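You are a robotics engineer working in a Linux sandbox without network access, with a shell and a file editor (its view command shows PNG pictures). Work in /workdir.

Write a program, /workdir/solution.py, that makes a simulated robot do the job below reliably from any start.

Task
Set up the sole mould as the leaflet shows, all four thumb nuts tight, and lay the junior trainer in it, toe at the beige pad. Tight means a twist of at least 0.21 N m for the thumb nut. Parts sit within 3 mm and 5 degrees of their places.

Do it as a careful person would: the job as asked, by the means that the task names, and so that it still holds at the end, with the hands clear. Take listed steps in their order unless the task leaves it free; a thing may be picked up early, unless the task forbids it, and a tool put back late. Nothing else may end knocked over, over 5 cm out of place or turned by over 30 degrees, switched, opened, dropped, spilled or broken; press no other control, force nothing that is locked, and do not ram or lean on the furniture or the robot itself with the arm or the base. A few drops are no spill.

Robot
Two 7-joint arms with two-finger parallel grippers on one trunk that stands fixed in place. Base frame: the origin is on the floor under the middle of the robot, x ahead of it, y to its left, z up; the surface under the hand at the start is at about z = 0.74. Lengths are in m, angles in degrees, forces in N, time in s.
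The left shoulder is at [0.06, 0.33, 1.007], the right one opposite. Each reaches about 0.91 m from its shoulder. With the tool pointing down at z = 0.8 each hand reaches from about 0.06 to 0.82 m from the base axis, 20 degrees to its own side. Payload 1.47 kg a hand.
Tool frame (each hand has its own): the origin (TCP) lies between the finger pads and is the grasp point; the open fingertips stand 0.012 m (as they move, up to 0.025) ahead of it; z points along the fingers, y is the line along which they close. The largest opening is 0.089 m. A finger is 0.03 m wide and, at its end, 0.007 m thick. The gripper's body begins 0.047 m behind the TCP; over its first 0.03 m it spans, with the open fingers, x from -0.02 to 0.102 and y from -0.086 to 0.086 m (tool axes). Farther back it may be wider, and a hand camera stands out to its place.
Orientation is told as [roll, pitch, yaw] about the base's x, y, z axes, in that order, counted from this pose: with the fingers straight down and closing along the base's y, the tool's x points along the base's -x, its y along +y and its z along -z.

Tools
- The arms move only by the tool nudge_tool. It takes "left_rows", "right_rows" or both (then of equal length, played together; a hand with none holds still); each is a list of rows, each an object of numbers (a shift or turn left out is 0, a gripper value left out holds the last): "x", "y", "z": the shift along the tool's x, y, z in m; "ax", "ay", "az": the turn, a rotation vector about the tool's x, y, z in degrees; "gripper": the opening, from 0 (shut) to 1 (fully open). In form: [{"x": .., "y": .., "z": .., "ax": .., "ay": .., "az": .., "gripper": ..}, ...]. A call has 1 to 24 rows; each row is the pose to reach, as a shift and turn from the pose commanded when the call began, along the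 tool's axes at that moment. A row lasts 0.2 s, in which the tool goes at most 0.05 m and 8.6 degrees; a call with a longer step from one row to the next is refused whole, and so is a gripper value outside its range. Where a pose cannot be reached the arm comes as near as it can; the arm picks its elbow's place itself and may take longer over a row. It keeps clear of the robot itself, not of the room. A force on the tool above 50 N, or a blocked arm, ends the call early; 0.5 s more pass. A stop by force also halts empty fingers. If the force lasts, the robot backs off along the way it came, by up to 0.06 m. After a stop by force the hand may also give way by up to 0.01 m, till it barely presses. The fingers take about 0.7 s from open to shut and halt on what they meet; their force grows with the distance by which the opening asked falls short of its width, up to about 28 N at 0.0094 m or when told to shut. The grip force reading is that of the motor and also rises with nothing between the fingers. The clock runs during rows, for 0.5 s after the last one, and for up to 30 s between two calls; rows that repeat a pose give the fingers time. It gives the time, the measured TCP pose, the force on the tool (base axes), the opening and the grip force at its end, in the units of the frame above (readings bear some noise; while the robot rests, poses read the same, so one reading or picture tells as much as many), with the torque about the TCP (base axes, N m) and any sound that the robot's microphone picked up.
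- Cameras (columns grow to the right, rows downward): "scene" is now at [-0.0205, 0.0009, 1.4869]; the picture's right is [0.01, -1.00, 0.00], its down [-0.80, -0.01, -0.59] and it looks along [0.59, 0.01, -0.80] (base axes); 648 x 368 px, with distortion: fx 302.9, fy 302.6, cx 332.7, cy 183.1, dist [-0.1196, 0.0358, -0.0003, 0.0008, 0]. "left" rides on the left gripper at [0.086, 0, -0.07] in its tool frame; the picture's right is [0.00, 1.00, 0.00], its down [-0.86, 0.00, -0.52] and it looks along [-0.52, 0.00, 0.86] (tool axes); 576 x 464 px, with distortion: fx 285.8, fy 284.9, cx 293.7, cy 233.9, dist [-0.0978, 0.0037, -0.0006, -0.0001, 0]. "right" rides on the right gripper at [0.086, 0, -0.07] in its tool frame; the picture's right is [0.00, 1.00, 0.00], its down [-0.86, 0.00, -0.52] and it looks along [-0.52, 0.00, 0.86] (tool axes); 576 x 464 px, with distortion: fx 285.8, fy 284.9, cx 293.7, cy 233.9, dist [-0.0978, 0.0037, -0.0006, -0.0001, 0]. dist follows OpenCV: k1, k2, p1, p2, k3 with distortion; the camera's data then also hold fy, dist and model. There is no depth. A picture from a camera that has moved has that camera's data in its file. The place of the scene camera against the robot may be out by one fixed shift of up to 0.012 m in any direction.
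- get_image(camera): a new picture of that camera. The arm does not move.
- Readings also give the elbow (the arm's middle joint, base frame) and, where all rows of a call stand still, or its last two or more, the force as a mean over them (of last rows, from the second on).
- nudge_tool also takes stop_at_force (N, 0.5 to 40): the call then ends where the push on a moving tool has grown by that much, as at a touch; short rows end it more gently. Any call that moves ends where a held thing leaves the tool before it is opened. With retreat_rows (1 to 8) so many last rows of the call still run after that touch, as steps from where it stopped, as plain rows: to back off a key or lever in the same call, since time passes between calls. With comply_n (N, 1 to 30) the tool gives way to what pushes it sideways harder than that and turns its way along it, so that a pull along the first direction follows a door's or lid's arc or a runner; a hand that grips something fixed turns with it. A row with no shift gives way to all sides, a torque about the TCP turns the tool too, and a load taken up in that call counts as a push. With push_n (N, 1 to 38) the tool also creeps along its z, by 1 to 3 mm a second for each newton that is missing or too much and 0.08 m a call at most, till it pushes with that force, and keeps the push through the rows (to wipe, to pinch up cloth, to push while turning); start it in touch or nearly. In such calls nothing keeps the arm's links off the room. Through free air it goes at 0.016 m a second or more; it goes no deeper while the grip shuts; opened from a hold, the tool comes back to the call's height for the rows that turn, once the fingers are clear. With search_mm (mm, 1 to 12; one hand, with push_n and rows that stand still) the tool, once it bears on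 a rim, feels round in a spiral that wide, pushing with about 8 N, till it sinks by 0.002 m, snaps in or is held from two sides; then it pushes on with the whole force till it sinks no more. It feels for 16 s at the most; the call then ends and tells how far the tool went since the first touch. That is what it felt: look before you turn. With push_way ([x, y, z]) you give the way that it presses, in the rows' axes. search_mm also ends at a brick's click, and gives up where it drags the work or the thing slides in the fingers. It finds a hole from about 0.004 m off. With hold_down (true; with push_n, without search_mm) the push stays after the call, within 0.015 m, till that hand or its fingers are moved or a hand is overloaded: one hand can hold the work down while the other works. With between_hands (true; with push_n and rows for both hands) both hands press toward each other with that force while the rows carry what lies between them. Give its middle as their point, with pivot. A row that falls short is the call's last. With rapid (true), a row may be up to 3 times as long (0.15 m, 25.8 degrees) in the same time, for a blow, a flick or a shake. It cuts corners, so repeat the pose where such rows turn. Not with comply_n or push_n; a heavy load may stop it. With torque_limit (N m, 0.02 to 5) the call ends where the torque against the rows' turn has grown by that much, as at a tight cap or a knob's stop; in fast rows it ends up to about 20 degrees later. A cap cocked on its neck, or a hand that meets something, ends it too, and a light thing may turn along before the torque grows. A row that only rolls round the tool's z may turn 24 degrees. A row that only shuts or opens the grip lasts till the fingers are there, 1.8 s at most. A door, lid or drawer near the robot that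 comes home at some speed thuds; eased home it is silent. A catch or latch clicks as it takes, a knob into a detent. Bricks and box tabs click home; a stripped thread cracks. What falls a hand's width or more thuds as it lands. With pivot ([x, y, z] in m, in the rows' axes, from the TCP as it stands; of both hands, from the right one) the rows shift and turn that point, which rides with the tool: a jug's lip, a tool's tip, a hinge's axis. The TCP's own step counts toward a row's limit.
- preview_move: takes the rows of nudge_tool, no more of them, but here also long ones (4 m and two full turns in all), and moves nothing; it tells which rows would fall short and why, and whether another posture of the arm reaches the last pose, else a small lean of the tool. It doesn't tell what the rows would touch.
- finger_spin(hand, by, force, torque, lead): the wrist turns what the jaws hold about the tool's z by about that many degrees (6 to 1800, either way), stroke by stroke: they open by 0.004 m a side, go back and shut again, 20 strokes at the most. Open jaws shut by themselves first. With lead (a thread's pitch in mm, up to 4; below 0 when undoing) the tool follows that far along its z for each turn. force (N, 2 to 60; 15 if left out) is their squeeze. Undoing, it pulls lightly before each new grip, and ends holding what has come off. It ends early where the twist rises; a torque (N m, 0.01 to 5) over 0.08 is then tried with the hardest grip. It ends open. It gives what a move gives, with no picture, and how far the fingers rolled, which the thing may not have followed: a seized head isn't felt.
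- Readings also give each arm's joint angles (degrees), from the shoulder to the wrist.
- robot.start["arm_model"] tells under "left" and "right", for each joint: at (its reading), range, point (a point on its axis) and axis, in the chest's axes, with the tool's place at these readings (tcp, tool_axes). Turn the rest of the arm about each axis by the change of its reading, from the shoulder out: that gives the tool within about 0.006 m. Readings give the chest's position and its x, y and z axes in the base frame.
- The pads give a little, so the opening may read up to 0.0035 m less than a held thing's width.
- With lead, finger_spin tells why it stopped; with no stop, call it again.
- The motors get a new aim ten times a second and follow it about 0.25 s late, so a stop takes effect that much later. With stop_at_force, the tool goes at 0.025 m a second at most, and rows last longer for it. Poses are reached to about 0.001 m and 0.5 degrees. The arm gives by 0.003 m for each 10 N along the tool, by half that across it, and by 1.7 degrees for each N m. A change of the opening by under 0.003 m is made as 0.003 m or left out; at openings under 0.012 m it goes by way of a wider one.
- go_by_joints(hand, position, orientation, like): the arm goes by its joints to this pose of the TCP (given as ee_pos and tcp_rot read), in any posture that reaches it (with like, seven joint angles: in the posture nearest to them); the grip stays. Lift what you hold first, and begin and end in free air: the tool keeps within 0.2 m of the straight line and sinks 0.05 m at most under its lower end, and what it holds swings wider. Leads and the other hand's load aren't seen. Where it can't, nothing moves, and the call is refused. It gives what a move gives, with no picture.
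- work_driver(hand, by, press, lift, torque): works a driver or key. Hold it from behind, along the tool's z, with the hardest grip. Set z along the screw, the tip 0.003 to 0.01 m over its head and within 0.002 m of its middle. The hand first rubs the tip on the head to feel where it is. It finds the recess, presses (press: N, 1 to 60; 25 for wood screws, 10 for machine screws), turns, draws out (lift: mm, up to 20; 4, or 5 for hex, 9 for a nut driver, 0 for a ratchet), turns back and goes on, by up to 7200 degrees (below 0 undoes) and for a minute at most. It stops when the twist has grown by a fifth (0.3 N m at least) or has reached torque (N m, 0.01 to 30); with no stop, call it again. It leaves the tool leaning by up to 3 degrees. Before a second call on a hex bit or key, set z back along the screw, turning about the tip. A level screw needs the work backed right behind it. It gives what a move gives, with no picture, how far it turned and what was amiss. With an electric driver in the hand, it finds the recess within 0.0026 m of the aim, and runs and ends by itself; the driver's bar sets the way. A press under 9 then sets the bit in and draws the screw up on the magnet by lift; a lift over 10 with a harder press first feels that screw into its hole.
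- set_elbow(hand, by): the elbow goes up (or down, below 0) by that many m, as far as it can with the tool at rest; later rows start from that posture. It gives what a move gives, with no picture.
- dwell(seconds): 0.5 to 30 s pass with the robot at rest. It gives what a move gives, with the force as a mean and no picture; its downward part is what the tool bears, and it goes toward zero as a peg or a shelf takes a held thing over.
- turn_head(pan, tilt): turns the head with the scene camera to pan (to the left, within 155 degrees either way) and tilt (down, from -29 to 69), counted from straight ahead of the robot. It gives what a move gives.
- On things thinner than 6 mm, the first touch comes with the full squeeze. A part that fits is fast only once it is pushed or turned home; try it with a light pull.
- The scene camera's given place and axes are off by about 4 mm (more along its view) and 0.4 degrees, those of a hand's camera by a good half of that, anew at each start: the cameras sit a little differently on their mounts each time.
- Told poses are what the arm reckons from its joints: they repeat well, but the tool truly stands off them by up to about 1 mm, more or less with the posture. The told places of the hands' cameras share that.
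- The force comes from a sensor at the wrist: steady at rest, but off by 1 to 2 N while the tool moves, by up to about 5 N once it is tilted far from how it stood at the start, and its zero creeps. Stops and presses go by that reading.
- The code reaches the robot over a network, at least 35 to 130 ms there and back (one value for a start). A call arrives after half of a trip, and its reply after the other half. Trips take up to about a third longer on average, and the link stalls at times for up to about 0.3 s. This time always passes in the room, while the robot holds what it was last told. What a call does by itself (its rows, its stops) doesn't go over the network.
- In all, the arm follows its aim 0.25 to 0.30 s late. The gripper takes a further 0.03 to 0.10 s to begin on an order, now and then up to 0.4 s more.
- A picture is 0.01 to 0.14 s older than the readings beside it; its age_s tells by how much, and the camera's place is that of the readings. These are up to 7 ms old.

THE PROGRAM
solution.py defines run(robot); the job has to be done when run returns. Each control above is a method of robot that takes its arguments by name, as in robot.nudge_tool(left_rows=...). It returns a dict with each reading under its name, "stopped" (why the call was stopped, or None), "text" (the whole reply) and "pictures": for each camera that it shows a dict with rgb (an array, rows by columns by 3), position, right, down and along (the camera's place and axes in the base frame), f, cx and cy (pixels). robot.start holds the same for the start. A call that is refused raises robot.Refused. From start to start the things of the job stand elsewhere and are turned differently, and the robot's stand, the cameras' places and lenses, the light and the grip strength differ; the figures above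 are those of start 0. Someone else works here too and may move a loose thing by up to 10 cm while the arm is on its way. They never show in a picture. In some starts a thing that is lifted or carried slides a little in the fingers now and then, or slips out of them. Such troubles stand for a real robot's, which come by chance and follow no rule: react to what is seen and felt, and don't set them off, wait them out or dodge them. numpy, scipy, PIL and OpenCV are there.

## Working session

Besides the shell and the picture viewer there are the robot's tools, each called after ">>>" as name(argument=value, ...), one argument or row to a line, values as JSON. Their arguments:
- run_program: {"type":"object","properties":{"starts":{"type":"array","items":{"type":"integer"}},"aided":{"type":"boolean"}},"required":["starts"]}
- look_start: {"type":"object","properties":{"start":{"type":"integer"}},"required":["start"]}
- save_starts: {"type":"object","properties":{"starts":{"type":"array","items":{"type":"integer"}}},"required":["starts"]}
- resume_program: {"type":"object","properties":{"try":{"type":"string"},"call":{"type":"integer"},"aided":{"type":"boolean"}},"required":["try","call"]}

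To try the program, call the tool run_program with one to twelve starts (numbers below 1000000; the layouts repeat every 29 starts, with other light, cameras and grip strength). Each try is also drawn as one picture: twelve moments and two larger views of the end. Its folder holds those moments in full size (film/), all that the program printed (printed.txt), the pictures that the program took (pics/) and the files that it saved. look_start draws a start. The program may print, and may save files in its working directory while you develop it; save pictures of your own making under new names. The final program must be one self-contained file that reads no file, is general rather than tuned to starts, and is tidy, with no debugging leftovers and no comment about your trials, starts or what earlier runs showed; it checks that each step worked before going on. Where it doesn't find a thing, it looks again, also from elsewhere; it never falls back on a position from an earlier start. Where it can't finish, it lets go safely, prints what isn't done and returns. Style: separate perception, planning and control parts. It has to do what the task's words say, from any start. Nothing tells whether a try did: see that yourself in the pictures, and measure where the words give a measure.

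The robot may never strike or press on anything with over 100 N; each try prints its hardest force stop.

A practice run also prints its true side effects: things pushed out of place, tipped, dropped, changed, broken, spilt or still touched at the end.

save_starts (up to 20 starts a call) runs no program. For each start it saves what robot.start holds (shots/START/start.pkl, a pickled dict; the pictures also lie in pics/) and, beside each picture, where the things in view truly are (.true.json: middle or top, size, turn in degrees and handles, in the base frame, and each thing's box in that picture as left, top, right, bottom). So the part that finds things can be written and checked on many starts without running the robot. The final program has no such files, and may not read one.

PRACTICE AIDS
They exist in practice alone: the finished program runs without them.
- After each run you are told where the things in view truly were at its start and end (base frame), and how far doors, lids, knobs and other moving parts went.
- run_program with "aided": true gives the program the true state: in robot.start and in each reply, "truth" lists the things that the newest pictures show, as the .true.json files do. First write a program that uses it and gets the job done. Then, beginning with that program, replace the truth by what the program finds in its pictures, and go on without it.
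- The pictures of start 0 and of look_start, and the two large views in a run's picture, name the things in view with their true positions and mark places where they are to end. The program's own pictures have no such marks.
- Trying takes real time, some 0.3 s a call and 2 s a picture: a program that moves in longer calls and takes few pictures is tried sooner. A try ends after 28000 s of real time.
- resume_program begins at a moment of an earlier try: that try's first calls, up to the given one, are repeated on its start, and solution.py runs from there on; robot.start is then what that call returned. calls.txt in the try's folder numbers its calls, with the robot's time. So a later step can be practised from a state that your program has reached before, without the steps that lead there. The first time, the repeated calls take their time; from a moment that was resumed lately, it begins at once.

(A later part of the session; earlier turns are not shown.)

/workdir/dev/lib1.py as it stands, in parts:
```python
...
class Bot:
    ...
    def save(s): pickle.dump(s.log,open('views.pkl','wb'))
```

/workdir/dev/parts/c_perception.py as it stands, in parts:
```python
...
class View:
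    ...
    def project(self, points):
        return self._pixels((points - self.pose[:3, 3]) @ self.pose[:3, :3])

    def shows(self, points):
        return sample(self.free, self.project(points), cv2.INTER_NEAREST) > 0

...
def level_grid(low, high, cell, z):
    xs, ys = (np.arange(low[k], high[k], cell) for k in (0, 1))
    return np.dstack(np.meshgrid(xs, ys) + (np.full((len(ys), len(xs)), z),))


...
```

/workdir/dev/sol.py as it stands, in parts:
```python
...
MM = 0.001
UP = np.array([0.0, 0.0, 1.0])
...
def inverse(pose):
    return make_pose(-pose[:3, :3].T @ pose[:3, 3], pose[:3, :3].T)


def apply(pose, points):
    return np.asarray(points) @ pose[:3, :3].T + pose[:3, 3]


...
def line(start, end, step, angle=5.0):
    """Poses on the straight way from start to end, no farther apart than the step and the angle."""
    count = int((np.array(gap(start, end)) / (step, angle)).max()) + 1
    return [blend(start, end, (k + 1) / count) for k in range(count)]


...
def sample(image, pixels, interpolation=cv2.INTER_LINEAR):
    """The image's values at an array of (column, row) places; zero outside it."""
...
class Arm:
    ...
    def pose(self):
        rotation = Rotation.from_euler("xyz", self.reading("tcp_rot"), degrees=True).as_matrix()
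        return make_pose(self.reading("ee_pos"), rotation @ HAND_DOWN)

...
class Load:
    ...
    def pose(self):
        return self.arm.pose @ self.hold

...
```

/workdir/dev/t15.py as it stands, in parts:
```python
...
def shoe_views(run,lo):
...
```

```bash
cd /workdir; cat dev/parts/f_control.py dev/parts/g_job.py
```

```text
# ======================================================================================
# Control
# ======================================================================================

ROW_NAMES = ("x", "y", "z", "ax", "ay", "az")
MOST_ROWS = 24
TOUCH = 4.5             # N, ends a guarded move


class Mishap(Exception):
    """A step went wrong in a way that a new look and another try may put right."""


class Arm:
    """One arm with its gripper and camera."""

    def __init__(self, robot, hand):
        self.robot, self.hand, self.readings = robot, hand, robot.start
        self.aim = self.pose          # the pose last commanded
        self.mount = np.eye(4)        # the camera's true pose against its told one
        self.table_colour = None

    def reading(self, name):
        return np.asarray(self.readings[f"{self.hand}_{name}"], float)

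    @property
    def pose(self):
        rotation = Rotation.from_euler("xyz", self.reading("tcp_rot"), degrees=True).as_matrix()
        return make_pose(self.reading("ee_pos"), rotation @ HAND_DOWN)

    @property
    def opening(self):
        return float(self.reading("gripper_width"))

    @property
    def roll(self):
        """The wrist's roll, counted on the same side of its seam as the last joint."""
        joint = -side_of(self.hand) * self.reading("joint angles")[6]
        return joint + wrap(posture(self.hand, self.aim)[2] - joint)

    def twist(self, point):
        """The torque on the tool about the upright line through the point."""
        return (self.reading("ft_torque") + np.cross(self.pose[:3, 3] - point, self.reading("force")))[2]

    def look(self):
        picture = self.robot.get_image(camera=self.hand)["pictures"][self.hand]
        return View(picture, self.opening, self.mount, self.table_colour)

    def look_from(self, pose):
        self.move(pose)
        return self.look()

    def _rows(self, poses, opening):
        steps = [inverse(self.aim) @ pose for pose in poses]
        grip = {} if opening is None else {"gripper": float(np.clip(opening / FULL_OPENING, 0, 1))}
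        rows = [dict(zip(ROW_NAMES, np.r_[step[:3, 3], turn_vector(step)].tolist()), **grip) for step in steps]
        return {f"{self.hand}_rows": rows}

    def follow(self, poses, opening=None, **options):
        """Plays the poses as rows and tells whether the tool got to the last."""
        for first in range(0, len(poses), MOST_ROWS):
            batch = poses[first:first + MOST_ROWS]
            self.readings = self.robot.nudge_tool(**self._rows(batch, opening), **options)
            distance, angle = gap(self.pose, batch[-1])
            if self.readings["stopped"] or distance > 0.004 or angle > 2.5:
                self.aim = self.pose
                return False
            self.aim = blend(batch[-1], self.pose, 0.3)
        return True

    def move(self, *goals, opening=None):
        return self.follow(sweep(self.hand, [self.aim, *goals], self.roll), opening)

    def slide(self, goal, step, opening=None, **options):
        """A straight move in rows no longer than the step."""
        return self.follow(line(self.aim, goal, step), opening, **options)

    def feel(self, goal, step, force=TOUCH):
        """A straight move that ends at a touch."""
        return self.slide(goal, step, stop_at_force=force)

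    def grip(self, opening):
        self.follow([self.aim], opening)

    def travel(self, goal, points, obstacles, opening=None):
        """Takes the points on the tool over the obstacles to the goal."""
        if not self.follow(route(self.hand, self.aim, goal, self.roll, points, obstacles), opening):
            raise Mishap(f"the {self.hand} arm did not get through ({self.readings['stopped']})")

    def lift_elbow(self):
        """In free air, brings an elbow that has swung far aside back over the arm."""
        joints = self.reading("joint angles")
        if abs(joints[2]) > 55:
            offset = self.pose[:3, 3] - SHOULDERS[self.hand]
            inward = -side_of(self.hand) * np.degrees(np.arctan2(offset[1], offset[0]))
            with suppress(self.robot.Refused):
                self.readings = self.robot.go_by_joints(
                    hand=self.hand, position=self.reading("ee_pos").tolist(),
                    orientation=self.reading("tcp_rot").tolist(), like=[inward, 0, 0, 90, 0, 80, 0])
                self.aim = self.pose


class Load:
    """A thing in an arm's grip."""

    def __init__(self, arm, plan):
        self.arm, self.thing, self.width = arm, plan.thing, plan.grip.width
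        miss = inverse(arm.pose) @ plan.pick      # closing fingers take up all of it but that along the pads
        miss = make_pose(miss[:3, 3] * (1, 0, 1), turn(turn_vector(miss) * (0, 1, 0)))
        self.hold = self.taken = miss @ inverse(plan.grip.pose)       # the thing's pose in the tool frame

    @property
    def pose(self):
        return self.arm.pose @ self.hold

    @property
    def held(self):
        return abs(self.arm.opening + 0.001 - self.width) < 0.005

    @property
    def grip(self):
        return Grip(inverse(self.hold), self.width)

    @property
    def points(self):
        return np.vstack([gripper_points(self.width), apply(self.hold, self.thing.shape.underside)])

    def tool_for(self, pose):
        return pose @ inverse(self.hold)

    def measure(self):
        """Sees how the thing sits between the fingers, and tells whether it has slid."""
        tool = self.arm.pose
        seen, slid = find_held(self.thing.shape, tool @ self.taken, tool, self.arm.look())
        if not self.held or seen.support < 0.4:
            raise Mishap(f"the {self.thing.shape.name} is not in the fingers as it was taken")
        self.hold, self.thing.pose = inverse(tool) @ seen.pose, seen.pose
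        if slid:
            self.taken = self.hold
        return slid

    def carry(self, pose, obstacles):
        """Takes the thing to a place above the pose from which it can go straight down."""
        points = self.points
        self.arm.travel(lifted_clear(self.tool_for(pose), points, obstacles), points, obstacles)

    def lower(self, goal, entry):
        """Lowers the thing along its guides, giving way to them, and tells how high above the goal it ends."""
        arm, idle = self.arm, self.arm.reading("force")
        height = self.pose[2, 3] - goal[2, 3]
        for _ in range(5):
            arm.follow([raised(arm.aim, z - height) for z in descent(height, entry)], stop_at_force=TOUCH)
            height, push = self.pose[2, 3] - goal[2, 3], (arm.reading("force") - idle) * (1, 1, 0)
            if not 0.0018 < height < entry or np.linalg.norm(push) < 0.6 or not self.held:
                break
            arm.slide(shifted(arm.aim, unit(push) * 0.0007 + UP * 0.001), 0.002)
            height = self.pose[2, 3] - goal[2, 3]
        return height

    def insert(self, goal, entry):
        """Puts the thing over its guides and down; where it lands on them, it tries a little aside."""
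        across = self.tool_for(goal)[:3, 1]
        along = np.cross(across, UP)
        for x, y in ((0, 0), (1, 0), (-1, 0), (0, 1), (0, -1), (2, 0), (-2, 0), (0, 0)):
            aside = 0.0011 * (x * along + y * across)
            self.arm.slide(self.tool_for(shifted(goal, aside + UP * (entry + HOVER))), 0.01)
            height = self.lower(goal, entry)
            self.measure()
            if max(height, stray(self.thing.shape, self.pose, goal) - 0.002) < max(entry - 0.005, 0.003):
                return
            if height > entry + 0.004:
                break
            self.arm.slide(raised(self.arm.aim, entry + HOVER - height), 0.01)
        raise Mishap(f"the {self.thing.shape.name} does not go in")

    def let_go(self):
        """Opens the fingers a little and draws them straight up."""
        self.thing.pose = self.pose
        self.arm.grip(self.width + RELEASE)
        self.arm.slide(within_reach(self.arm.hand, raised(self.arm.aim, 0.045)), 0.015)


class Spinner:
    """Turns a nut down its stud with the fingers."""

    def __init__(self, arm, stud, strokes, opening):
        self.arm, self.stud, self.strokes, self.opening = arm, stud, strokes, opening
        self.angle = 0.0        # of the hand, from the start of a stroke
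        self.turned = 0.0       # of the nut, in all

    def nut_pose(self, further=0.0):
        sunk = min((self.turned + further) / 360 * THREAD_PITCH, (THREAD_START - NUT_DOWN) * MM)
        return raised(self.stud, -sunk)

    def _tool(self, angle, further=0.0):
        return self.nut_pose(further) @ flat_pose(0, 0, 0, -angle) @ self.strokes.grip.pose

    def _swing(self, by, gripping, fast=False, **options):
        """Turns the hand about the stud and tells whether it got all the way."""
        fast = fast and not self.strokes.grip.lean
        steps = np.linspace(0, by, int(abs(by) / (20 if fast else 7.5)) + 2)[1:]
        done = self.arm.follow([self._tool(self.angle + step, step * gripping) for step in steps],
                               rapid=fast, **options)
        reached = -yaw_of(inverse(self.stud) @ self.arm.aim @ inverse(self.strokes.grip.pose))
        made = by / 2 + wrap(reached - self.angle - by / 2)
        self.angle += made
        self.turned += made * gripping
        return done

    def _new_grip(self, squeeze):
        """Opens, goes back by whole flats of the nut and closes again; gives the idle torque reading."""
        self.arm.grip(self.opening)
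        self._swing(-30 * ((self.angle + 5) // 30), gripping=False, fast=True)
        idle = self.arm.twist(self.stud[:3, 3])
        self.arm.grip(squeeze)
        return idle

    def engage(self):
        return self.arm.feel(self._tool(0.0), 0.004)

    def run_down(self):
        """Turns with a light grip until the nut bears on the plate."""
        while self.turned < 3600:
            self._new_grip(self.strokes.grip.width - 0.006)
            free = self._swing(self.strokes.length - self.angle, gripping=True, fast=True, torque_limit=0.1)
            if not free and self.turned > 1500:
                return True
        return False

    def draw_tight(self, torque):
        """Turns on in small steps with the hardest grip until the wrist feels the torque."""
        for _ in range(8):
            idle = self._new_grip(0)
            while self.angle < self.strokes.length:
                twist = self.arm.twist(self.stud[:3, 3]) - idle
                if twist >= torque:
                    return True
                self._swing(2.0 if twist > torque / 2 else 5.0, gripping=True)
        return False

    def leave(self):
        self.arm.grip(self.opening)
        self.arm.slide(within_reach(self.arm.hand, raised(self.arm.aim, 0.04)), 0.015)


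# ======================================================================================
# The job
# ======================================================================================

TIGHT = 0.28            # N m, with a margin over what is asked


class Stuck(Exception):
    """The job cannot go on."""


class Job:
    def __init__(self, robot):
        self.arms = {hand: Arm(robot, hand) for hand in HANDS}
        self.scene = None
        self.load = None
        self.tight = set()

    def do(self):
        self.survey()
        for shape in STOCK:
            self.search(shape)
        for step in MOULD_STEPS + [NUT_SEATS]:
            self.fill(step)
        for seat in NUT_SEATS:
            self.tighten(seat)
        self.fill(TRAINER_SEATS)

    # ---- getting about

    def go(self, arm, pose, opening=None):
        """Takes an empty hand to the pose, or as far above it as is clear."""
        obstacles = self.scene.obstacles() if self.scene else []
        points = np.vstack([gripper_points(arm.opening), gripper_points(opening or arm.opening)])
        arm.travel(within_reach(arm.hand, lifted_clear(pose, points, obstacles)), points, obstacles, opening)

    def park(self, arm):
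        if gap(arm.pose, parking_pose(arm.hand))[0] > 0.02:
            self.go(arm, parking_pose(arm.hand))
            arm.lift_elbow()

    def use(self, hand):
        """The arm of this hand, with the other one out of its way."""
        for arm in self.arms.values():
            if arm.hand != hand or abs(arm.reading("joint angles")[2]) > 70:
                self.park(arm)
        return self.arms[hand]

    # ---- looking

    def survey(self):
        """Looks the table over with both hands, and sets each camera right against the mould."""
        views, moulds = [], {}
        for hand in HANDS:
            arm = self.use(hand)
            wide = [arm.look_from(pose) for pose in survey_poses(hand)]
            arm.table_colour = np.median([view.table_colour for view in wide], axis=0)
            rough = (moulds.get(HANDS[0]) or self.seek_mould(arm, wide)).pose
            close = [arm.look_from(pose) for pose in calibration_poses(hand, apply(rough, UP * MOULD.top))]
            useful = [view for view in wide + close if judge(MOULD, rough, [view]).shown > 0.55]
            arm.mount, moulds[hand] = calibrate(useful, rough)
            if moulds[hand].support < FAIR_SUPPORT:
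                raise Stuck("the mould could not be measured")
            for view in wide:
                view.pose = view.told @ arm.mount
            views += wide
        self.scene = Scene(views, moulds)

    @staticmethod
    def seek_mould(arm, views):
        elsewhere = (arm.look_from(camera_above(x, y, 0.38, 90 * side_of(arm.hand)))
                     for x, y in ((0.6, 0.02), (0.55, -0.12), (0.5, 0.25)))
        for view in itertools.chain(views[::-1], elsewhere):
            if mould := find_mould(view):
                return mould
        raise Stuck("the mould was not found")

    def look_round(self, hand, poses):
        """Pictures from those of the poses that the hand gets to."""
        for pose in poses:
            arm = self.use(hand)
            with suppress(Mishap):
                self.go(arm, pose, FULL_OPENING)
            yield arm.look()

    def search(self, shape, last_seen=None, seats=()):
        """Looks for missing things of this shape: where one was last seen, then all over the table."""
        hands = sorted(HANDS, key=lambda hand: last_seen is not None and last_seen[1] * side_of(hand) < 0)
        tours = [] if last_seen is None else [(hands[0], search_poses(hands[0], last_seen))]
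        tours += [(hand, table_poses(hand, close)) for close in (False, True) for hand in hands]
        for hand, poses in tours:
            for view in self.look_round(hand, itertools.takewhile(lambda _: self.scene.missing(shape), poses)):
                self.scene.check_seats(view, hand, seats)
                self.scene.take_in([view])

    # ---- moving the parts

    def fill(self, step):
        """Brings things of one kind into all the seats of this step."""
        shape, barred, last_seen, relayed = step[0].shape, set(), None, False
        for _ in range(2 * len(step) + 8):
            self.search(shape, last_seen, step)
            empty = [seat for seat in step if seat not in self.scene.fitted]
            if not empty:
                return
            rolls = {hand: arm.roll for hand, arm in self.arms.items()}
            plan = plan_transfer(self.scene, empty, rolls, barred, choosy=not relayed)
            if not plan:
                raise Stuck(f"no {shape.name} was found that a hand can take")
            relayed = plan.seat not in empty
            try:
                self.transfer(plan, [plan.seat] if relayed else empty, barred)
            except Mishap:
                self.empty_hand()
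            last_seen = plan.thing.place * (1, 1, 0) + UP * TABLE_Z
        raise Stuck(f"a {shape.name} could not be put in")

    def transfer(self, plan, seats, barred):
        """One try at taking a thing to a seat; a grip that does not come off is barred."""
        arm, way = self.use(plan.hand), (plan.hand, plan.thing, plan.grip)
        plan = self.close_in(arm, plan, seats)
        barred.add(way)
        if not plan:
            raise Mishap("there is no room for that grip")
        self.take(arm, plan)
        barred.discard(way)
        seat, goal = self.bring(seats)
        self.load.insert(goal, seat.entry)
        if self.release(goal) and seat.entry:
            self.scene.fit(plan.thing, seat, goal)

    def close_in(self, arm, plan, seats):
        """Brings the open fingers just above the thing, looking on the way; gives the plan as it then is."""
        thing = plan.thing
        for back in (0.06, 0.0):
            above = lifted_clear(plan.pick, gripper_points(plan.opening), self.scene.obstacles())
            self.go(arm, above @ make_pose((0, 0, -back)), plan.opening)
            believed = thing.pose
            self.scene.check_up(arm.look(), thing, self.scene.moulds[arm.hand][2, 3])
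            if thing not in self.scene.loose or gap(thing.pose, believed)[0] > 0.008:
                raise Mishap(f"the {thing.shape.name} has been moved")
            plan = plan_grip(self.scene, arm.hand, thing, plan.grip, seats, arm.roll)
            if not plan:
                break
        return plan

    def take(self, arm, plan):
        name = plan.thing.shape.name
        above = raised(plan.pick, arm.aim[2, 3] - plan.pick[2, 3])
        arm.move(above, opening=plan.opening)
        if not arm.feel(plan.pick, 0.004) and arm.pose[2, 3] - plan.pick[2, 3] > 0.002:
            arm.slide(above, 0.01)
            raise Mishap(f"the fingers met something on the way to the {name}")
        arm.grip(0)
        self.load = Load(arm, plan)
        if not self.load.held:
            raise Mishap(f"the fingers missed the {name}")
        if not arm.slide(raised(arm.aim, LIFT), 0.012) or not self.load.held:
            raise Mishap(f"the {name} did not come up")

    def bring(self, seats):
        """Carries the load over the best of the seats, as it is held."""
        load, arm = self.load, self.load.arm
        for _ in range(3):
            put = plan_put(self.scene, arm.hand, load.thing, load.grip, seats, arm.roll)
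            if not put:
                break
            _, seat, goal = put
            load.carry(raised(goal, seat.entry + HOVER), self.scene.obstacles(without=load.thing))
            if not load.measure():
                return seat, goal
        raise Mishap(f"the {load.thing.shape.name} cannot be put in as it is held")

    def release(self, pose):
        """Lets the load go and tells whether it rests in this pose; if not, finds out where it is."""
        load, self.load = self.load, None
        load.let_go()
        thing, views = load.thing, [load.arm.look()]
        seen = find_resting(thing.shape, pose, views)
        if not seen:
            views += self.look_round(load.arm.hand, search_poses(load.arm.hand, thing.place))
            seen = find_about(thing.shape, thing.pose, views)
        thing.pose = seen.pose
        if seen.support < FAIR_SUPPORT:
            self.scene.loose.remove(thing)
        return seen.support >= FAIR_SUPPORT and stray(thing.shape, seen.pose, pose) < 0.0045

    def empty_hand(self):
        """Lays what the hand still holds on the table, or else notes that it has gone."""
        load = self.load
        if not load:
            return
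        arm, thing, pose = load.arm, load.thing, load.thing.pose
        with suppress(Mishap):
            if load.held and (put := plan_set_down(self.scene, arm.hand, thing, load.grip, arm.roll)):
                pose = put[2]
                load.carry(pose, self.scene.obstacles(without=thing))
                load.lower(pose, 0.0)
        self.release(pose)

    # ---- the nuts

    def tighten(self, seat):
        """Runs the nut down its stud stroke by stroke and draws it tight."""
        strokes = plan_strokes(self.scene, seat)
        if not strokes:
            raise Stuck("no hand can turn one of the thumb nuts")
        arm, nut = self.use(strokes.hand), self.scene.fitted[seat]
        opening = strokes.grip.width + 0.008
        stud = self.scene.moulds[arm.hand] @ seat.pose @ flat_pose(0, 0, 0, strokes.heading)
        self.go(arm, stud @ strokes.grip.pose, opening)
        spinner = Spinner(arm, stud, strokes, opening)
        if spinner.engage() and spinner.run_down() and spinner.draw_tight(TIGHT):
            self.tight.add(seat)
        spinner.leave()
        nut.pose = spinner.nut_pose()
        if seat not in self.tight:
            raise Stuck("a thumb nut could not be tightened")

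    def withdraw(self):
        self.empty_hand()
        for arm in self.arms.values():
            with suppress(Mishap):
                self.park(arm)

    def left_to_do(self):
        fitted = self.scene.fitted if self.scene else {}
        undone = [f"{seat.shape.name} not in place" for step in MOULD_STEPS + [NUT_SEATS, TRAINER_SEATS]
                  for seat in step if seat not in fitted]
        return undone + ["thumb nut not tight" for seat in NUT_SEATS if seat not in self.tight]


def run(robot):
    job = Job(robot)
    try:
        job.do()
    except (Stuck, Mishap, robot.Refused) as trouble:
        print(f"Stopped: {trouble}.")
    job.withdraw()
    undone = job.left_to_do()
    print("Not done: " + ", ".join(dict.fromkeys(undone)) + "." if undone else "The mould is set up and the trainer lies in it.")
```

```bash
cd /workdir; cat dev/log.py dev/skip.py dev/build.py dev/lg.sh dev/rv.py dev/t15.py
```

```text
# ---- DEV LOGGING (not part of the final program)
import time as _t, pickle as _pk, traceback as _tb, os as _os, base64 as _b64, zlib as _z
np.set_printoptions(precision=2,suppress=True,linewidth=220)
_F=open('log.txt','w'); _S={'n':0,'t':0,'truth':{}, 'job':None}
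def L(*a): print('[%d %.0fs]'%(_S['n'],_S['t']),*a,file=_F,flush=True)
def _pp(P): return '%s yaw %.1f tilt %.1f'%(P[:3,3]*1000,yaw_of(P),tilt_of(P))
def _dd(A,B): return '%s %s'%((B[:3,3]-A[:3,3])*1000,turn_vector(B[:3,:3]@A[:3,:3].T))
class _R:
    def __init__(s,r): s.r=r; s.start=r.start; s.Refused=r.Refused
    def __getattr__(s,name):
        def f(**k):
            try: out=getattr(s.r,name)(**k)
            except s.Refused as e:
                _S['n']+=1; L('REFUSED',name,str(e)[:300]); raise
            _S['n']+=1; _S['t']=out.get('time',_S['t'])
            if name=='get_image':
                _S['last']=out.get('truth')
                for t in out.get('truth') or []:
                    if 'centre' in t: _S['truth'].setdefault(t['name'],[]).append((_S['n'],t['centre'],t.get('yaw'),t.get('tilt')))
            elif name!='preview_move':
                h='left' if 'left_rows' in k or k.get('hand')=='left' else 'right'
                rows=k.get(h+'_rows',[]); snd={a:b for a,b in out.items() if 'sound' in a or 'heard' in a or 'microphone' in a}
                _S['n']>1100 and _mi(Exception(),'long'); L('   .',name[:5],h[0],len(rows),{a:b for a,b in k.items() if 'rows' not in a and a!='hand'} or '',np.array(out[h+'_ee_pos'])*1000,'F',out[h+'_force'],'T',out[h+'_ft_torque'],'w',out[h+'_gripper_width'],out[h+'_finger_force'],'j',np.round(out[h+'_joint angles']).astype(int),('STOP '+out['stopped'][:150]) if out['stopped'] else '',('SOUND %s'%snd) if snd else '')
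            return out
        return f
_NM={'sole pad':'brown sole pad'}
def _true(sh,P):
    c=apply(P,UP*sh.top/2); T=[t for t in _S.get('last') or [] if t['name']==_NM.get(sh.name,sh.name) and 'centre' in t]
    if not T: return ''
    t=min(T,key=lambda t:np.linalg.norm(c-t['centre'])); p=360/max(1,sh.symmetry)
    return 'vs truth %s %.1f tilt %s'%((c-t['centre'])*1000,(yaw_of(P)-t['yaw']+p/2)%p-p/2,t.get('tilt'))
def _wrap(owner,name,post=None,pre=None):
    f=owner[name] if isinstance(owner,dict) else getattr(owner,name)
    def g(*a,**k):
        t=_t.process_time(); c=pre(*a,**k) if pre else None
        r=f(*a,**k)
        if post: post(r,c,_t.process_time()-t,*a,**k)
        return r
    if isinstance(owner,dict): owner[name]=g
    else: setattr(owner,name,g)
_G=globals(); _REC=[]
def _rec(kind,shape,view,**k): _REC.append(dict(kind=kind,n=_S['n'],shape=shape.name,pose=view.pose,told=view.told,colour=view.table_colour,opening=_S['opening'],truth=_S.get('last'),**k))
_wrap(Arm,'look',lambda r,c,dt,arm:_S.update(opening=arm.opening))
_wrap(_G,'find_held',lambda r,c,dt,sh,e,tool,v:(_rec('held',sh,v,expected=e,tool=tool,got=r[0].pose),L('  held',sh.name,'SLID' if r[1] else '','sup %.2f shown %.2f'%(r[0].support,r[0].shown),np.array(r[0].warp),'d(tool)',_dd(inverse(tool)@e,inverse(tool)@r[0].pose),_true(sh,r[0].pose),'%.1fs'%dt)))
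def _rest(r,c,dt,sh,e,v):
    if _S.get('seats'): return
    _rec('near',sh,v[0],expected=e,got=r.pose if r else e); L('  rest',sh.name,*(('sup %.2f shown %.2f'%(r.support,r.shown),'d',_dd(e,r.pose)) if r else ('NONE',)),'goal',_true(sh,e))
_wrap(_G,'find_resting',_rest)
_wrap(Scene,'check_seats',lambda *a:_S.update(seats=0),lambda *a:_S.update(seats=1))
_wrap(_G,'find_about',lambda r,c,dt,sh,e,v:(_rec('about',sh,v[-1],expected=e,got=r.pose),L('  ABOUT',sh.name,'sup %.2f shown %.2f'%(r.support,r.shown),'d',_dd(e,r.pose),_true(sh,r.pose),'%.1fs'%dt)))
_wrap(Scene,'check_up',lambda r,c,dt,s,v,t,f:(_rec('check',t.shape,v,expected=c[0],got=t.pose),L('  check',t.shape.name,'d',_dd(c[0],t.pose),'sup %.2f'%judge(t.shape,t.pose,[v]).support,_true(t.shape,t.pose),'LOST %s'%[x.shape.name for x in c[1] if x not in s.loose] if any(x not in s.loose for x in c[1]) else '','%.1fs'%dt)),lambda s,v,t,f:(t.pose,list(s.loose)))
_wrap(Scene,'take_in',lambda r,c,dt,s,*a,**k:L('  take_in',[(x.shape.name,_pp(x.pose),round(x.support,2)) for x in s.loose if x not in c] if c else len(s.loose),'missing',{sh.name:s.missing(sh) for sh in STOCK if s.missing(sh)},'%.1fs'%dt),lambda s,*a,**k:list(s.loose))
_wrap(_G,'calibrate',lambda r,c,dt,v,m:L('calib',len(v),r[0][:3,3]*1000,turn_vector(r[0]),_pp(r[1].pose),'%.2f'%r[1].support,'%.1fs'%dt))
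def _state(job):
    sc=job.scene; seats_=[s for st in MOULD_STEPS+[NUT_SEATS,TRAINER_SEATS] for s in st]
    odd=lambda t:(t.shape.name,t.shape.colour,t.shape.height,t.shape.outline,t.shape.bulk,t.pose)
    return dict(moulds=sc.moulds,mould=sc.fixtures[0].pose,fix=[odd(t) for t in sc.fixtures[1:]],rails=[odd(t) for t in sc.rails],table=sc.table,
      loose=[(t.shape.name,t.pose) for t in sc.loose],fitted=[(seats_.index(s),t.pose) for s,t in sc.fitted.items()],tight=[seats_.index(s) for s in job.tight],
      arms={h:(a.mount,a.table_colour) for h,a in job.arms.items()})
def _scene(d):
    sc=Scene.__new__(Scene); seats_=[s for st in MOULD_STEPS+[NUT_SEATS,TRAINER_SEATS] for s in st]; m={s.name:s for s in STOCK}
    odd=lambda n,c,h,o,b,p:Sighting(Shape(n,c,h,o,bulk=b),p)
    sc.moulds=d['moulds']; sc.fixtures=[Sighting(MOULD,d['mould'])]+[odd(*x) for x in d['fix']]; sc.rails=[odd(*x) for x in d['rails']]
    sc.table=d['table']; sc.grid=level_grid((0.3,-0.7),(1.0,0.7),0.004,TABLE_Z)
    sc.loose=[Sighting(m[n],p) for n,p in d['loose']]; sc.fitted={seats_[k]:Sighting(seats_[k].shape,p) for k,p in d['fitted']}
    return sc,{seats_[k] for k in d['tight']}
_ST={}; _MV=[]
_wrap(Arm,'_rows',lambda r,c,dt,a,poses,o:_MV.append(dict(n=_S['n']+1,hand=a.hand,aim=a.aim,before=a.pose,last=poses[-1],rows=len(poses),stopped=a.readings['stopped'])))
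def _snap(*a,**k):
    _ST[_S['n']]=_state(_S['job']); _pk.dump(_ST,open('states.pkl','wb')); _pk.dump(_REC,open('rec.pkl','wb')); _pk.dump(_MV,open('moves.pkl','wb'))
def _plan(p,c,dt,sc,seats_,*a,**kw):
    if not p: return L('PLAN none',seats_[0].shape.name)
    k=grips(p.thing.shape).index(p.grip)
    L('PLAN',p.thing.shape.name,p.hand,'site %d lean %d cost %.1f open +%.0f'%(k//(2*len(LEANS)),p.grip.lean,p.cost,(p.opening-p.grip.width)*1000),_pp(p.thing.pose),'->',_pp(p.goal),'' if p.seat in seats_ else 'RELAY','%.1fs'%dt)
_wrap(_G,'plan_transfer',_plan,_snap)
_wrap(_G,'plan_strokes',lambda r,c,dt,*a:L('STROKES',r and (r.hand,r.grip.lean,r.heading,r.length),'%.1fs'%dt),_snap)
_wrap(Load,'lower',lambda r,c,dt,s,g,e:L('  lower from',c,'to %.1f of %.1f'%(r*1000,e*1000),_dd(g,s.pose)),lambda s,g,e:_dd(g,s.pose))
_wrap(Spinner,'leave',lambda r,c,dt,s:L('  nut turned %.0f'%s.turned))
class _Abort(BaseException): pass
_MOST=10
def _mi(s,*a):
    Exception.__init__(s,*a); L('MISHAP',*a); _S.setdefault('mis',[]).append((_S['n'],a[0][:60]))
    if len(_S['mis'])>_MOST or _S['n']>1000: raise _Abort()
Mishap.__init__=_mi
_wrap(Job,'__init__',lambda r,c,dt,s,*a:_S.update(job=s))
_run=run
def run(robot):
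    t=_t.time(); L('cpus',_os.cpu_count())
    try: _run(_R(robot))
    except BaseException: L(_tb.format_exc()); print(_tb.format_exc()[-400:])
    if _S['job'].scene: _snap()
    _pk.dump(_S['truth'],open('truth.pkl','wb'))
    L('END'); print('t=%.0f calls %d cpu %.0f'%(_S['t'],_S['n'],_t.process_time()),[(n,m[4:40]) for n,m in _S.get('mis',[])[:8]])
# dev: skip a step that fails so that later ones are seen
_fill=Job.fill
def _fill2(self,step):
    try: _fill(self,step)
    except Stuck as e: L('STUCK',e); print('STUCK',e)
Job.fill=_fill2
import glob,sys
src=''.join(open(f).read() for f in sorted(glob.glob('/workdir/dev/parts/*.py')))
open('/workdir/dev/sol.py','w').write(src.rstrip()+'\n')
if len(sys.argv)>1:
    extra=''.join('\n\n'+open('/workdir/dev/'+f).read() for f in sys.argv[1:] if f!='final')
    open('/workdir/solution.py','w').write(src.rstrip()+'\n'+extra)
#!/bin/bash
# lg.sh RUN FROM TO [all]
f=/workdir/runs/$1/log.txt
awk -F'[][ ]' -v a=$2 -v b=$3 '$2>=a && $2<=b' $f | { if [ -z "$4" ]; then grep -v '    \. '; else cat; fi; } | sed -E 's/ +/ /g; s/\[ /[/g; s/ \]/]/g; s/ [0-9]+s\]/]/; s/ 0\.[0-9]s$//; s/np.float64//g; s/stop_at_force/saf/; s/the force on the tool changed by as much as was asked.*/force/; s/\. nudge/./' | cut -c1-${W:-190}
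from t_det import *; from mont import mont; import glob, os
np.set_printoptions(precision=2,suppress=True,linewidth=200)
SH={s.name:s for s in list(STOCK)+[MOULD]}
def rdir(run): return glob.glob(f'/workdir/runs/{run}*')[0] if not os.path.isdir(f'/workdir/runs/{run}') else f'/workdir/runs/{run}'
def pic(run,n):
    ns=[int(l.split()[0]) for l in open(rdir(run)+'/calls.txt') if 'get_image' in l]
    fs=sorted((f for f in glob.glob(f'{rdir(run)}/pics/*.png') if '/000_' not in f),key=lambda f:int(os.path.basename(f).split('_')[0]))
    f=fs[ns.index(n)-len(ns)]; d=json.load(open(f[:-3]+'json')); d['rgb']=cv2.imread(f)[...,::-1]; return d
def recs(run): return pickle.load(open(f'{rdir(run)}/rec.pkl','rb'))
def view(run,r):
    v=View(pic(run,r['n']),r['opening'],table_colour=r['colour']); v.told=r['told']; v.pose=r['pose']; return v
def crop(v,S,size=330,extra=(),pad=1.5):
    uv=v.project(apply(S[0].pose,S[0].shape.edges[:,:3])); uv=uv[uv[:,0]>-90]; lo,hi=np.maximum(uv.min(0),0),np.minimum(uv.max(0),(576,464))
    c=(lo+hi)/2; h=max((hi-lo).max()/2*pad,30); h=min(h,260); sc=size/2/h
    A=np.array([[sc,0,size/2-c[0]*sc],[0,sc,size/2-c[1]*sc]])
    im=cv2.warpAffine(np.clip(v.image,0,255).astype(np.uint8)[...,::-1],A,(size,size),flags=cv2.INTER_CUBIC)
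    for s,col in zip(S,[(0,0,255),(0,255,0),(255,0,255)]):
        e=s.shape.edges_from(apply(inverse(s.pose),v.pose[:3,3]),True); P=apply(s.pose,e[:,:3])
        for u,w in v.project(P)[v.shows(P)]@A[:,:2].T+A[:,2]: cv2.circle(im,(int(u*16),int(w*16)),14,col,-1,16,4)
    return im
def show(run,ns,size=400,cols=4):
    R={r['n']:r for r in recs(run)}; ims=[]
    for n in ns:
        r=R[n]; v=view(run,r); im=crop(v,[Sighting(SH[r['shape']],r['got']),Sighting(SH[r['shape']],r['expected'])],size)
        cv2.putText(im,'%d %s'%(n,r['kind']),(4,16),0,0.55,(255,255,0),1); ims.append(im)
    cv2.imwrite('/workdir/tmp/a.png',mont(ims,cols))
if __name__=='__main__': show(sys.argv[1],[int(x) for x in sys.argv[2:]],size=int(os.environ.get('SZ',400)),cols=int(os.environ.get('C',4)))
from rv import *
def shoe_views(run,lo):
    st=list(pickle.load(open(rdir(run)+'/states.pkl','rb')).values())[0]
    tr=pickle.load(open(rdir(run)+'/truth.pkl','rb'))['junior trainer']
    L=open(rdir(run)+'/log.txt').read().splitlines(); out=[]
    for n,c,yaw,_ in tr:
        if n<lo: continue
        d=pic(run,n); prev=[l for l in L if l.startswith('[%d '%(n-1)) and ' . ' in l]
        if not prev: continue
        h='left' if ' l ' in prev[0][:30] else 'right'; w=float(prev[0].split(' w ')[1].split()[0])
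        v=View(d,w,st['arms'][h][0],st['arms'][h][1]); P=flat_pose(*c[:2],st['moulds'][h][2,3]-.0005,yaw)
        if judge(TRAINER,P,[v]).shown>.8: out.append((n,v,P))
    return out
if __name__=='__main__':
    A=shoe_views('010_start2',670); B=shoe_views('010_start9',715); ims=[]; seen=[]
    for n,v,P in A+B:
        eye=apply(inverse(P),v.pose[:3,3])*1000
        if any(np.linalg.norm(eye-e)<15 for e in seen): continue
        seen.append(eye); print(n,eye)
        ims.append(cv2.resize(np.clip(v.image,0,255).astype(np.uint8)[:430,60:516,::-1],None,fx=.85,fy=.85,interpolation=cv2.INTER_AREA))
    cv2.imwrite('/workdir/tmp/a.png',mont(ims[:8],4))
```

```bash
cd /workdir/dev; python3 t15.py; cat refine.py | head -80; cat t7.py | head -40
```

```text
676 [   0.89 -124.48  258.39]
678 [ -3.9    1.12 267.41]
680 [-45.82  -1.86 243.95]
682 [ 30.76 -27.68 243.45]
684 [-279.26   -9.57  377.02]
721 [  7.08  47.7  264.72]
723 [  9.58  47.61 203.7 ]
"""BA of normal offsets of a shape's edge points over many views (poses free, priors given)."""
from rv import *
def gather(runs,shape,kinds=('check','held','near'),most=60):
    out=[]
    for run in runs:
        for r in recs(run):
            if r['shape']==shape.name and r['kind'] in kinds: out.append((run,r))
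    if len(out)>most: out=[out[i] for i in np.linspace(0,len(out)-1,most).astype(int)]
    return [(view(run,r),r) for run,r in out]
def ba(shape,data,poses,spreads,iters=(6,5,4,3,3,2,2,2),smooth=3.0):
    E=shape.edges.copy(); N=np.cross(E[:,3:],UP); n=len(E); off=np.zeros(n)
    # loops
    cuts=[0]+[i+1 for i in range(n-1) if np.linalg.norm(E[i+1,:3]-E[i,:3])>0.0058 or i+1==shape.rim_count]+[n]
    D=[]
    for a,b in zip(cuts,cuts[1:]):
        for i in range(a,b):
            row=np.zeros(n); row[i]=1; row[a+(i+1-a)%(b-a)]-=1; D.append(row*smooth*(1 if a==0 else 6))
    D=np.array(D); mo=np.zeros((len(data),6)); cnt=np.zeros(n)
    for reach in iters:
        H=D.T@D+np.eye(n)*0.3; g=-H@off; parts=[]; cnt[:]=0; rs=[]
        for k,(v,r) in enumerate(data):
            fr=poses[k]@motion_pose(mo[k]); P=apply(fr,E[:,:3]+N*off[:,None]*MM)
            f,normal,o=v.match_edges(P,E[:,3:]@fr[:3,:3].T,reach); idx=np.nonzero(f)[0]; P,normal,o=P[f],normal[f],o[f]
            px=v.project(P); sl=np.column_stack([((v.project(P+s)-px)*normal).sum(1)/1e-5 for s in np.eye(3)*1e-5])
            w=(np.abs(sl).max(1,initial=0)<1e5)/np.sqrt(1+(4*o/reach)**2)/(0.3*reach)
            A=motion_rows(P,sl,fr)*w[:,None]; B=np.zeros((len(idx),n)); B[np.arange(len(idx)),idx]=(sl*(N[idx]@fr[:3,:3].T)).sum(1)*MM*w
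            Hp=A.T@A+np.diag(1/np.array(spreads[k])**2); gp=A.T@(o*w)-mo[k]/np.array(spreads[k])**2; C=A.T@B; Hi=np.linalg.inv(Hp)
            H+=B.T@B-C.T@Hi@C; g+=B.T@(o*w)-C.T@Hi@gp; parts.append((Hi,gp,C)); cnt[idx]+=np.abs(o)<1; rs.append(np.abs(o))
        d=np.linalg.solve(H,g); off+=d
        for k,(Hi,gp,C) in enumerate(parts): mo[k]+=Hi@(gp-C@d)
    print(shape.name,len(data),'views; median residual px',np.median(np.concatenate(rs)))
    return E,N,off,cnt,cuts,mo
def report(E,N,off,cnt,cuts,step=1):
    for a,b in zip(cuts,cuts[1:]):
        P=E[a:b,:2]/MM+N[a:b,:2]*off[a:b,None]
        if b-a<30: print('loop',P.mean(0),'r %.2f'%np.linalg.norm(P-P.mean(0),axis=1).mean(),'off %.2f'%off[a:b].mean(),'n',int(cnt[a:b].mean()))
        else: print('loop',' '.join('(%.0f,%.0f)%+.2f'%(*(E[i,:2]/MM),off[i])+('?' if cnt[i]<2 else '') for i in range(a,b,step)))
if __name__=='__main__':
    data=gather(['008_start0','008_start13'],SOLE_PAD)
    data=[d for d in data if d[1]['kind']!='held']+[d for d in data if d[1]['kind']=='held'][::6]
    poses=[]
    for v,r in data:
        P=r['got']
        if r['kind']=='held':
            first=[x for x in recs('008_start0' if r['n'] in (0,) else '008_start0')]
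            fits=[fit_pose(SOLE_PAD,P,[v],(5,5,.01,.3,.3,2),start=(0,y,0,0,0,0),reaches=WIDE_REACHES) for y in (0,)]
        poses.append(P)
    keep=[k for k,d in enumerate(data) if d[1]['kind']!='held']
    R0=recs('008_start0'); R1=recs('008_start13')
    D=[data[k] for k in keep]; PS=[poses[k] for k in keep]
    for run,R in (('008_start0',R0),('008_start13',R1)):
        H=[r for r in R if r['kind']=='held' and r['shape']=='sole pad']; hold=inverse(H[0]['tool'])@H[0]['expected']
        for r in H[:3]: D.append((view(run,r),r)); PS.append(r['tool']@hold)
    E,N,off,cnt,cuts,mo=ba(SOLE_PAD,D,PS,[(2,2,1.5,.5,.5,1)]*len(D))
    report(E,N,off,cnt,cuts,2); print(mo)
from rv import *
def first_views(run,n=16):
    ns=[int(l.split()[0]) for l in open(rdir(run)+'/calls.txt') if 'get_image' in l][:n]
    return [View(pic(run,k),FULL_OPENING) for k in ns]
if __name__=='__main__':
    V=first_views('008_start13')[:8]
    m=[x for v in V[2::-1] for x in detect(MOULD,v,least=.4)][0]; print(m.place,yaw_of(m.pose),m.support)
    U=[v for v in V if judge(MOULD,m.pose,[v]).shown>.55]
    mount,M=calibrate(U,m.pose); print(mount[:3,3]*1000,turn_vector(mount),M.place,M.support,[round(judge(MOULD,M.pose,[v]).support,2) for v in U])
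    cv2.imwrite('/workdir/tmp/a.png',mont([overlay(v,[M],1) for v in U[1:]],3))
```

View /workdir/tmp/a.png

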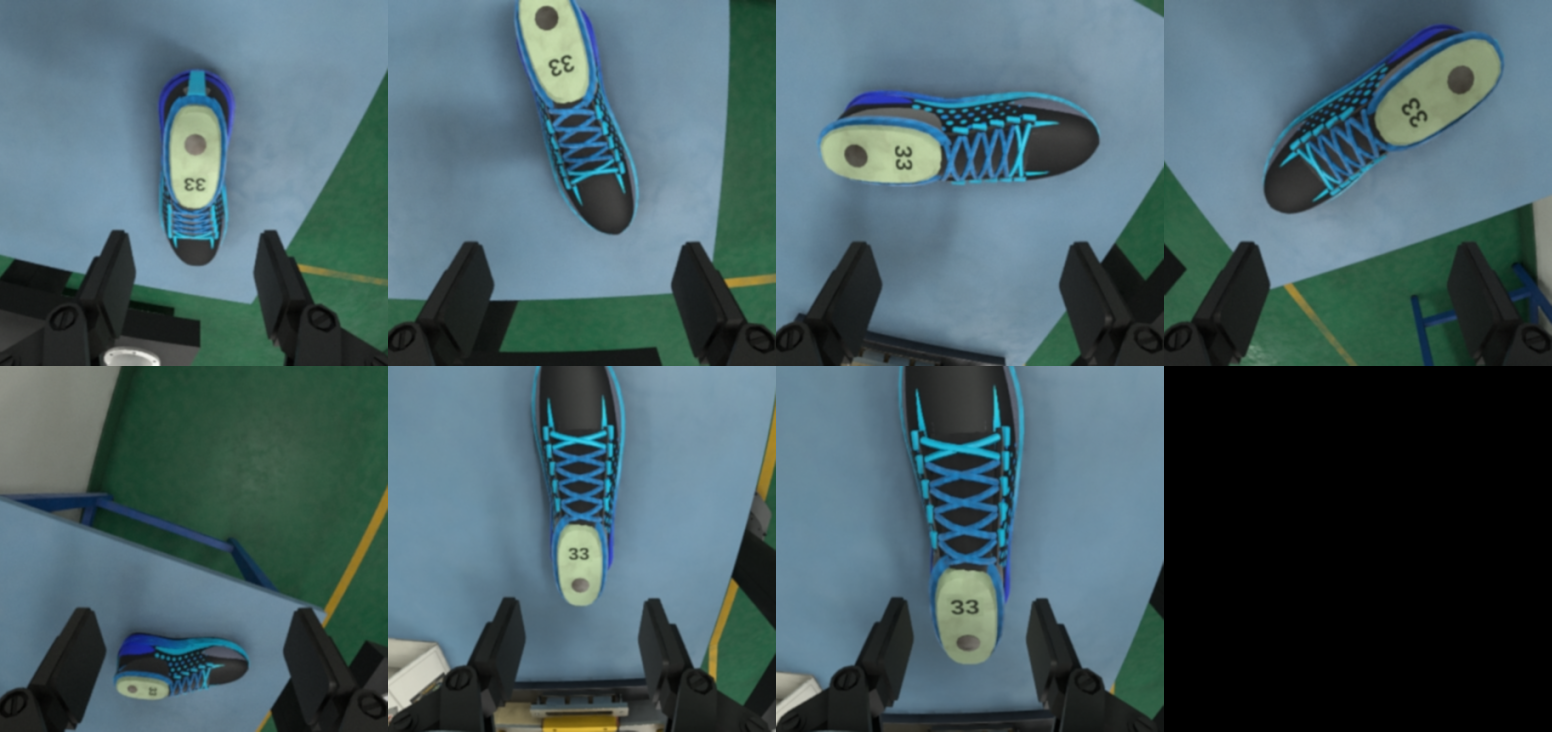

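```bash
cd /workdir/dev; cat > t16.py <<'E'
from t15 import *
A=shoe_views('010_start2',670)+shoe_views('010_start9',715); V=[]; seen=[]
for n,v,P in A:
    eye=apply(inverse(P),v.pose[:3,3])*1000
    if any(np.linalg.norm(eye-e)<15 for e in seen): continue
    seen.append(eye); V.append((n,v,P))
pickle.dump([(n,v.__dict__,P) for n,v,P in V],open('/workdir/tmp/shoe.pkl','wb'))
cell=.0004
g=level_grid((-.05,-.125),(.05,.125),cell,0)
zs=np.arange(20,108,1.0); C=[]; T=[]
use=[x for x in V if x[0]!=684]
for z in zs:
    ims=np.array([sample(v.image/v.table_colour,v.project(apply(P,g+UP*z*MM))) for n,v,P in use])
    ok=np.array([v.shows(apply(P,g+UP*z*MM)) for n,v,P in use]).astype(np.float32)[...,None]
    m=(ims*ok).sum(0)/np.maximum(ok.sum(0),1)
    c=(np.minimum(np.abs(ims-m).sum(-1,keepdims=True),.5)*ok).sum(0)[...,0]/np.maximum(ok.sum(0)[...,0],1)
    C.append(cv2.GaussianBlur(c.astype(np.float32),(0,0),7)); T.append(m.astype(np.float32))
C=np.array(C); k=C.argmin(0); H=zs[k]; T=np.array(T); tex=np.take_along_axis(T,k[None,...,None],0)[0]
np.save('/workdir/tmp/shoeH.npy',H)
tex=np.clip(tex*use[0][1].table_colour,0,255).astype(np.uint8)[...,::-1]
hm=cv2.applyColorMap(((H-20)*255/88).astype(np.uint8),cv2.COLORMAP_TURBO)
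im=np.vstack([cv2.resize(x.transpose(1,0,2),None,fx=2.4,fy=2.4,interpolation=cv2.INTER_CUBIC) for x in (tex,)]+[cv2.resize(hm.transpose(1,0,2),None,fx=2.4,fy=1.2)])
for y in range(-120,121,10):
    u=int((y+125)*6); cv2.line(im,(u,0),(u,8),(0,0,255),1); cv2.putText(im,str(y),(u-12,22),0,.4,(0,0,255),1)
for x in range(-40,41,10):
    w=int((x+50)*6); cv2.line(im,(0,w),(8,w),(0,0,255),1); cv2.putText(im,str(x),(10,w+4),0,.4,(0,0,255),1)
cv2.imwrite('/workdir/tmp/a.png',im)
for y in range(-110,111,10): print(y,[int(H[int((y+125)/.4),int((x+50)/.4)]) for x in range(-30,31,5)])
E
time python3 t16.py
```

```text
-110 [29, 58, 70, 73, 107, 107, 105, 91, 91, 87, 82, 79, 107]
-100 [44, 64, 70, 94, 95, 99, 99, 99, 100, 98, 96, 98, 107]
-90 [73, 76, 90, 95, 95, 98, 99, 97, 93, 96, 107, 107, 107]
-80 [95, 92, 94, 95, 95, 33, 21, 102, 44, 78, 101, 107, 107]
-70 [107, 107, 100, 96, 50, 38, 29, 32, 53, 78, 107, 107, 107]
-60 [107, 107, 95, 95, 60, 47, 58, 58, 58, 68, 107, 97, 106]
-50 [107, 107, 95, 95, 67, 66, 69, 68, 76, 104, 107, 107, 107]
-40 [107, 101, 95, 95, 105, 102, 101, 101, 101, 106, 99, 97, 103]
-30 [107, 107, 95, 94, 93, 85, 103, 101, 103, 104, 94, 91, 107]
-20 [83, 95, 92, 93, 97, 99, 100, 100, 99, 96, 92, 81, 64]
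-10 [88, 103, 80, 81, 90, 95, 98, 98, 94, 91, 85, 85, 51]
0 [107, 107, 75, 78, 85, 88, 91, 91, 90, 86, 78, 77, 50]
10 [102, 62, 70, 77, 81, 82, 84, 84, 83, 82, 48, 73, 107]
20 [20, 62, 68, 74, 75, 75, 76, 76, 76, 75, 69, 69, 107]
30 [46, 58, 65, 67, 69, 70, 70, 70, 70, 69, 68, 62, 57]
40 [49, 58, 61, 66, 68, 70, 70, 70, 69, 67, 66, 60, 50]
50 [51, 56, 56, 60, 63, 65, 65, 66, 64, 60, 57, 56, 107]
60 [44, 51, 55, 55, 53, 54, 54, 55, 54, 53, 53, 51, 107]
70 [42, 47, 53, 42, 42, 46, 44, 43, 43, 51, 49, 40, 102]
80 [105, 104, 43, 104, 56, 46, 40, 36, 33, 40, 97, 94, 94]
90 [97, 96, 36, 40, 42, 36, 33, 34, 33, 89, 88, 86, 84]
100 [89, 64, 68, 24, 23, 23, 21, 20, 20, 81, 80, 62, 75]
110 [45, 46, 52, 56, 20, 20, 20, 40, 75, 48, 47, 42, 40]
real	0m12.689s
user	0m12.308s
sys	0m1.131s
```

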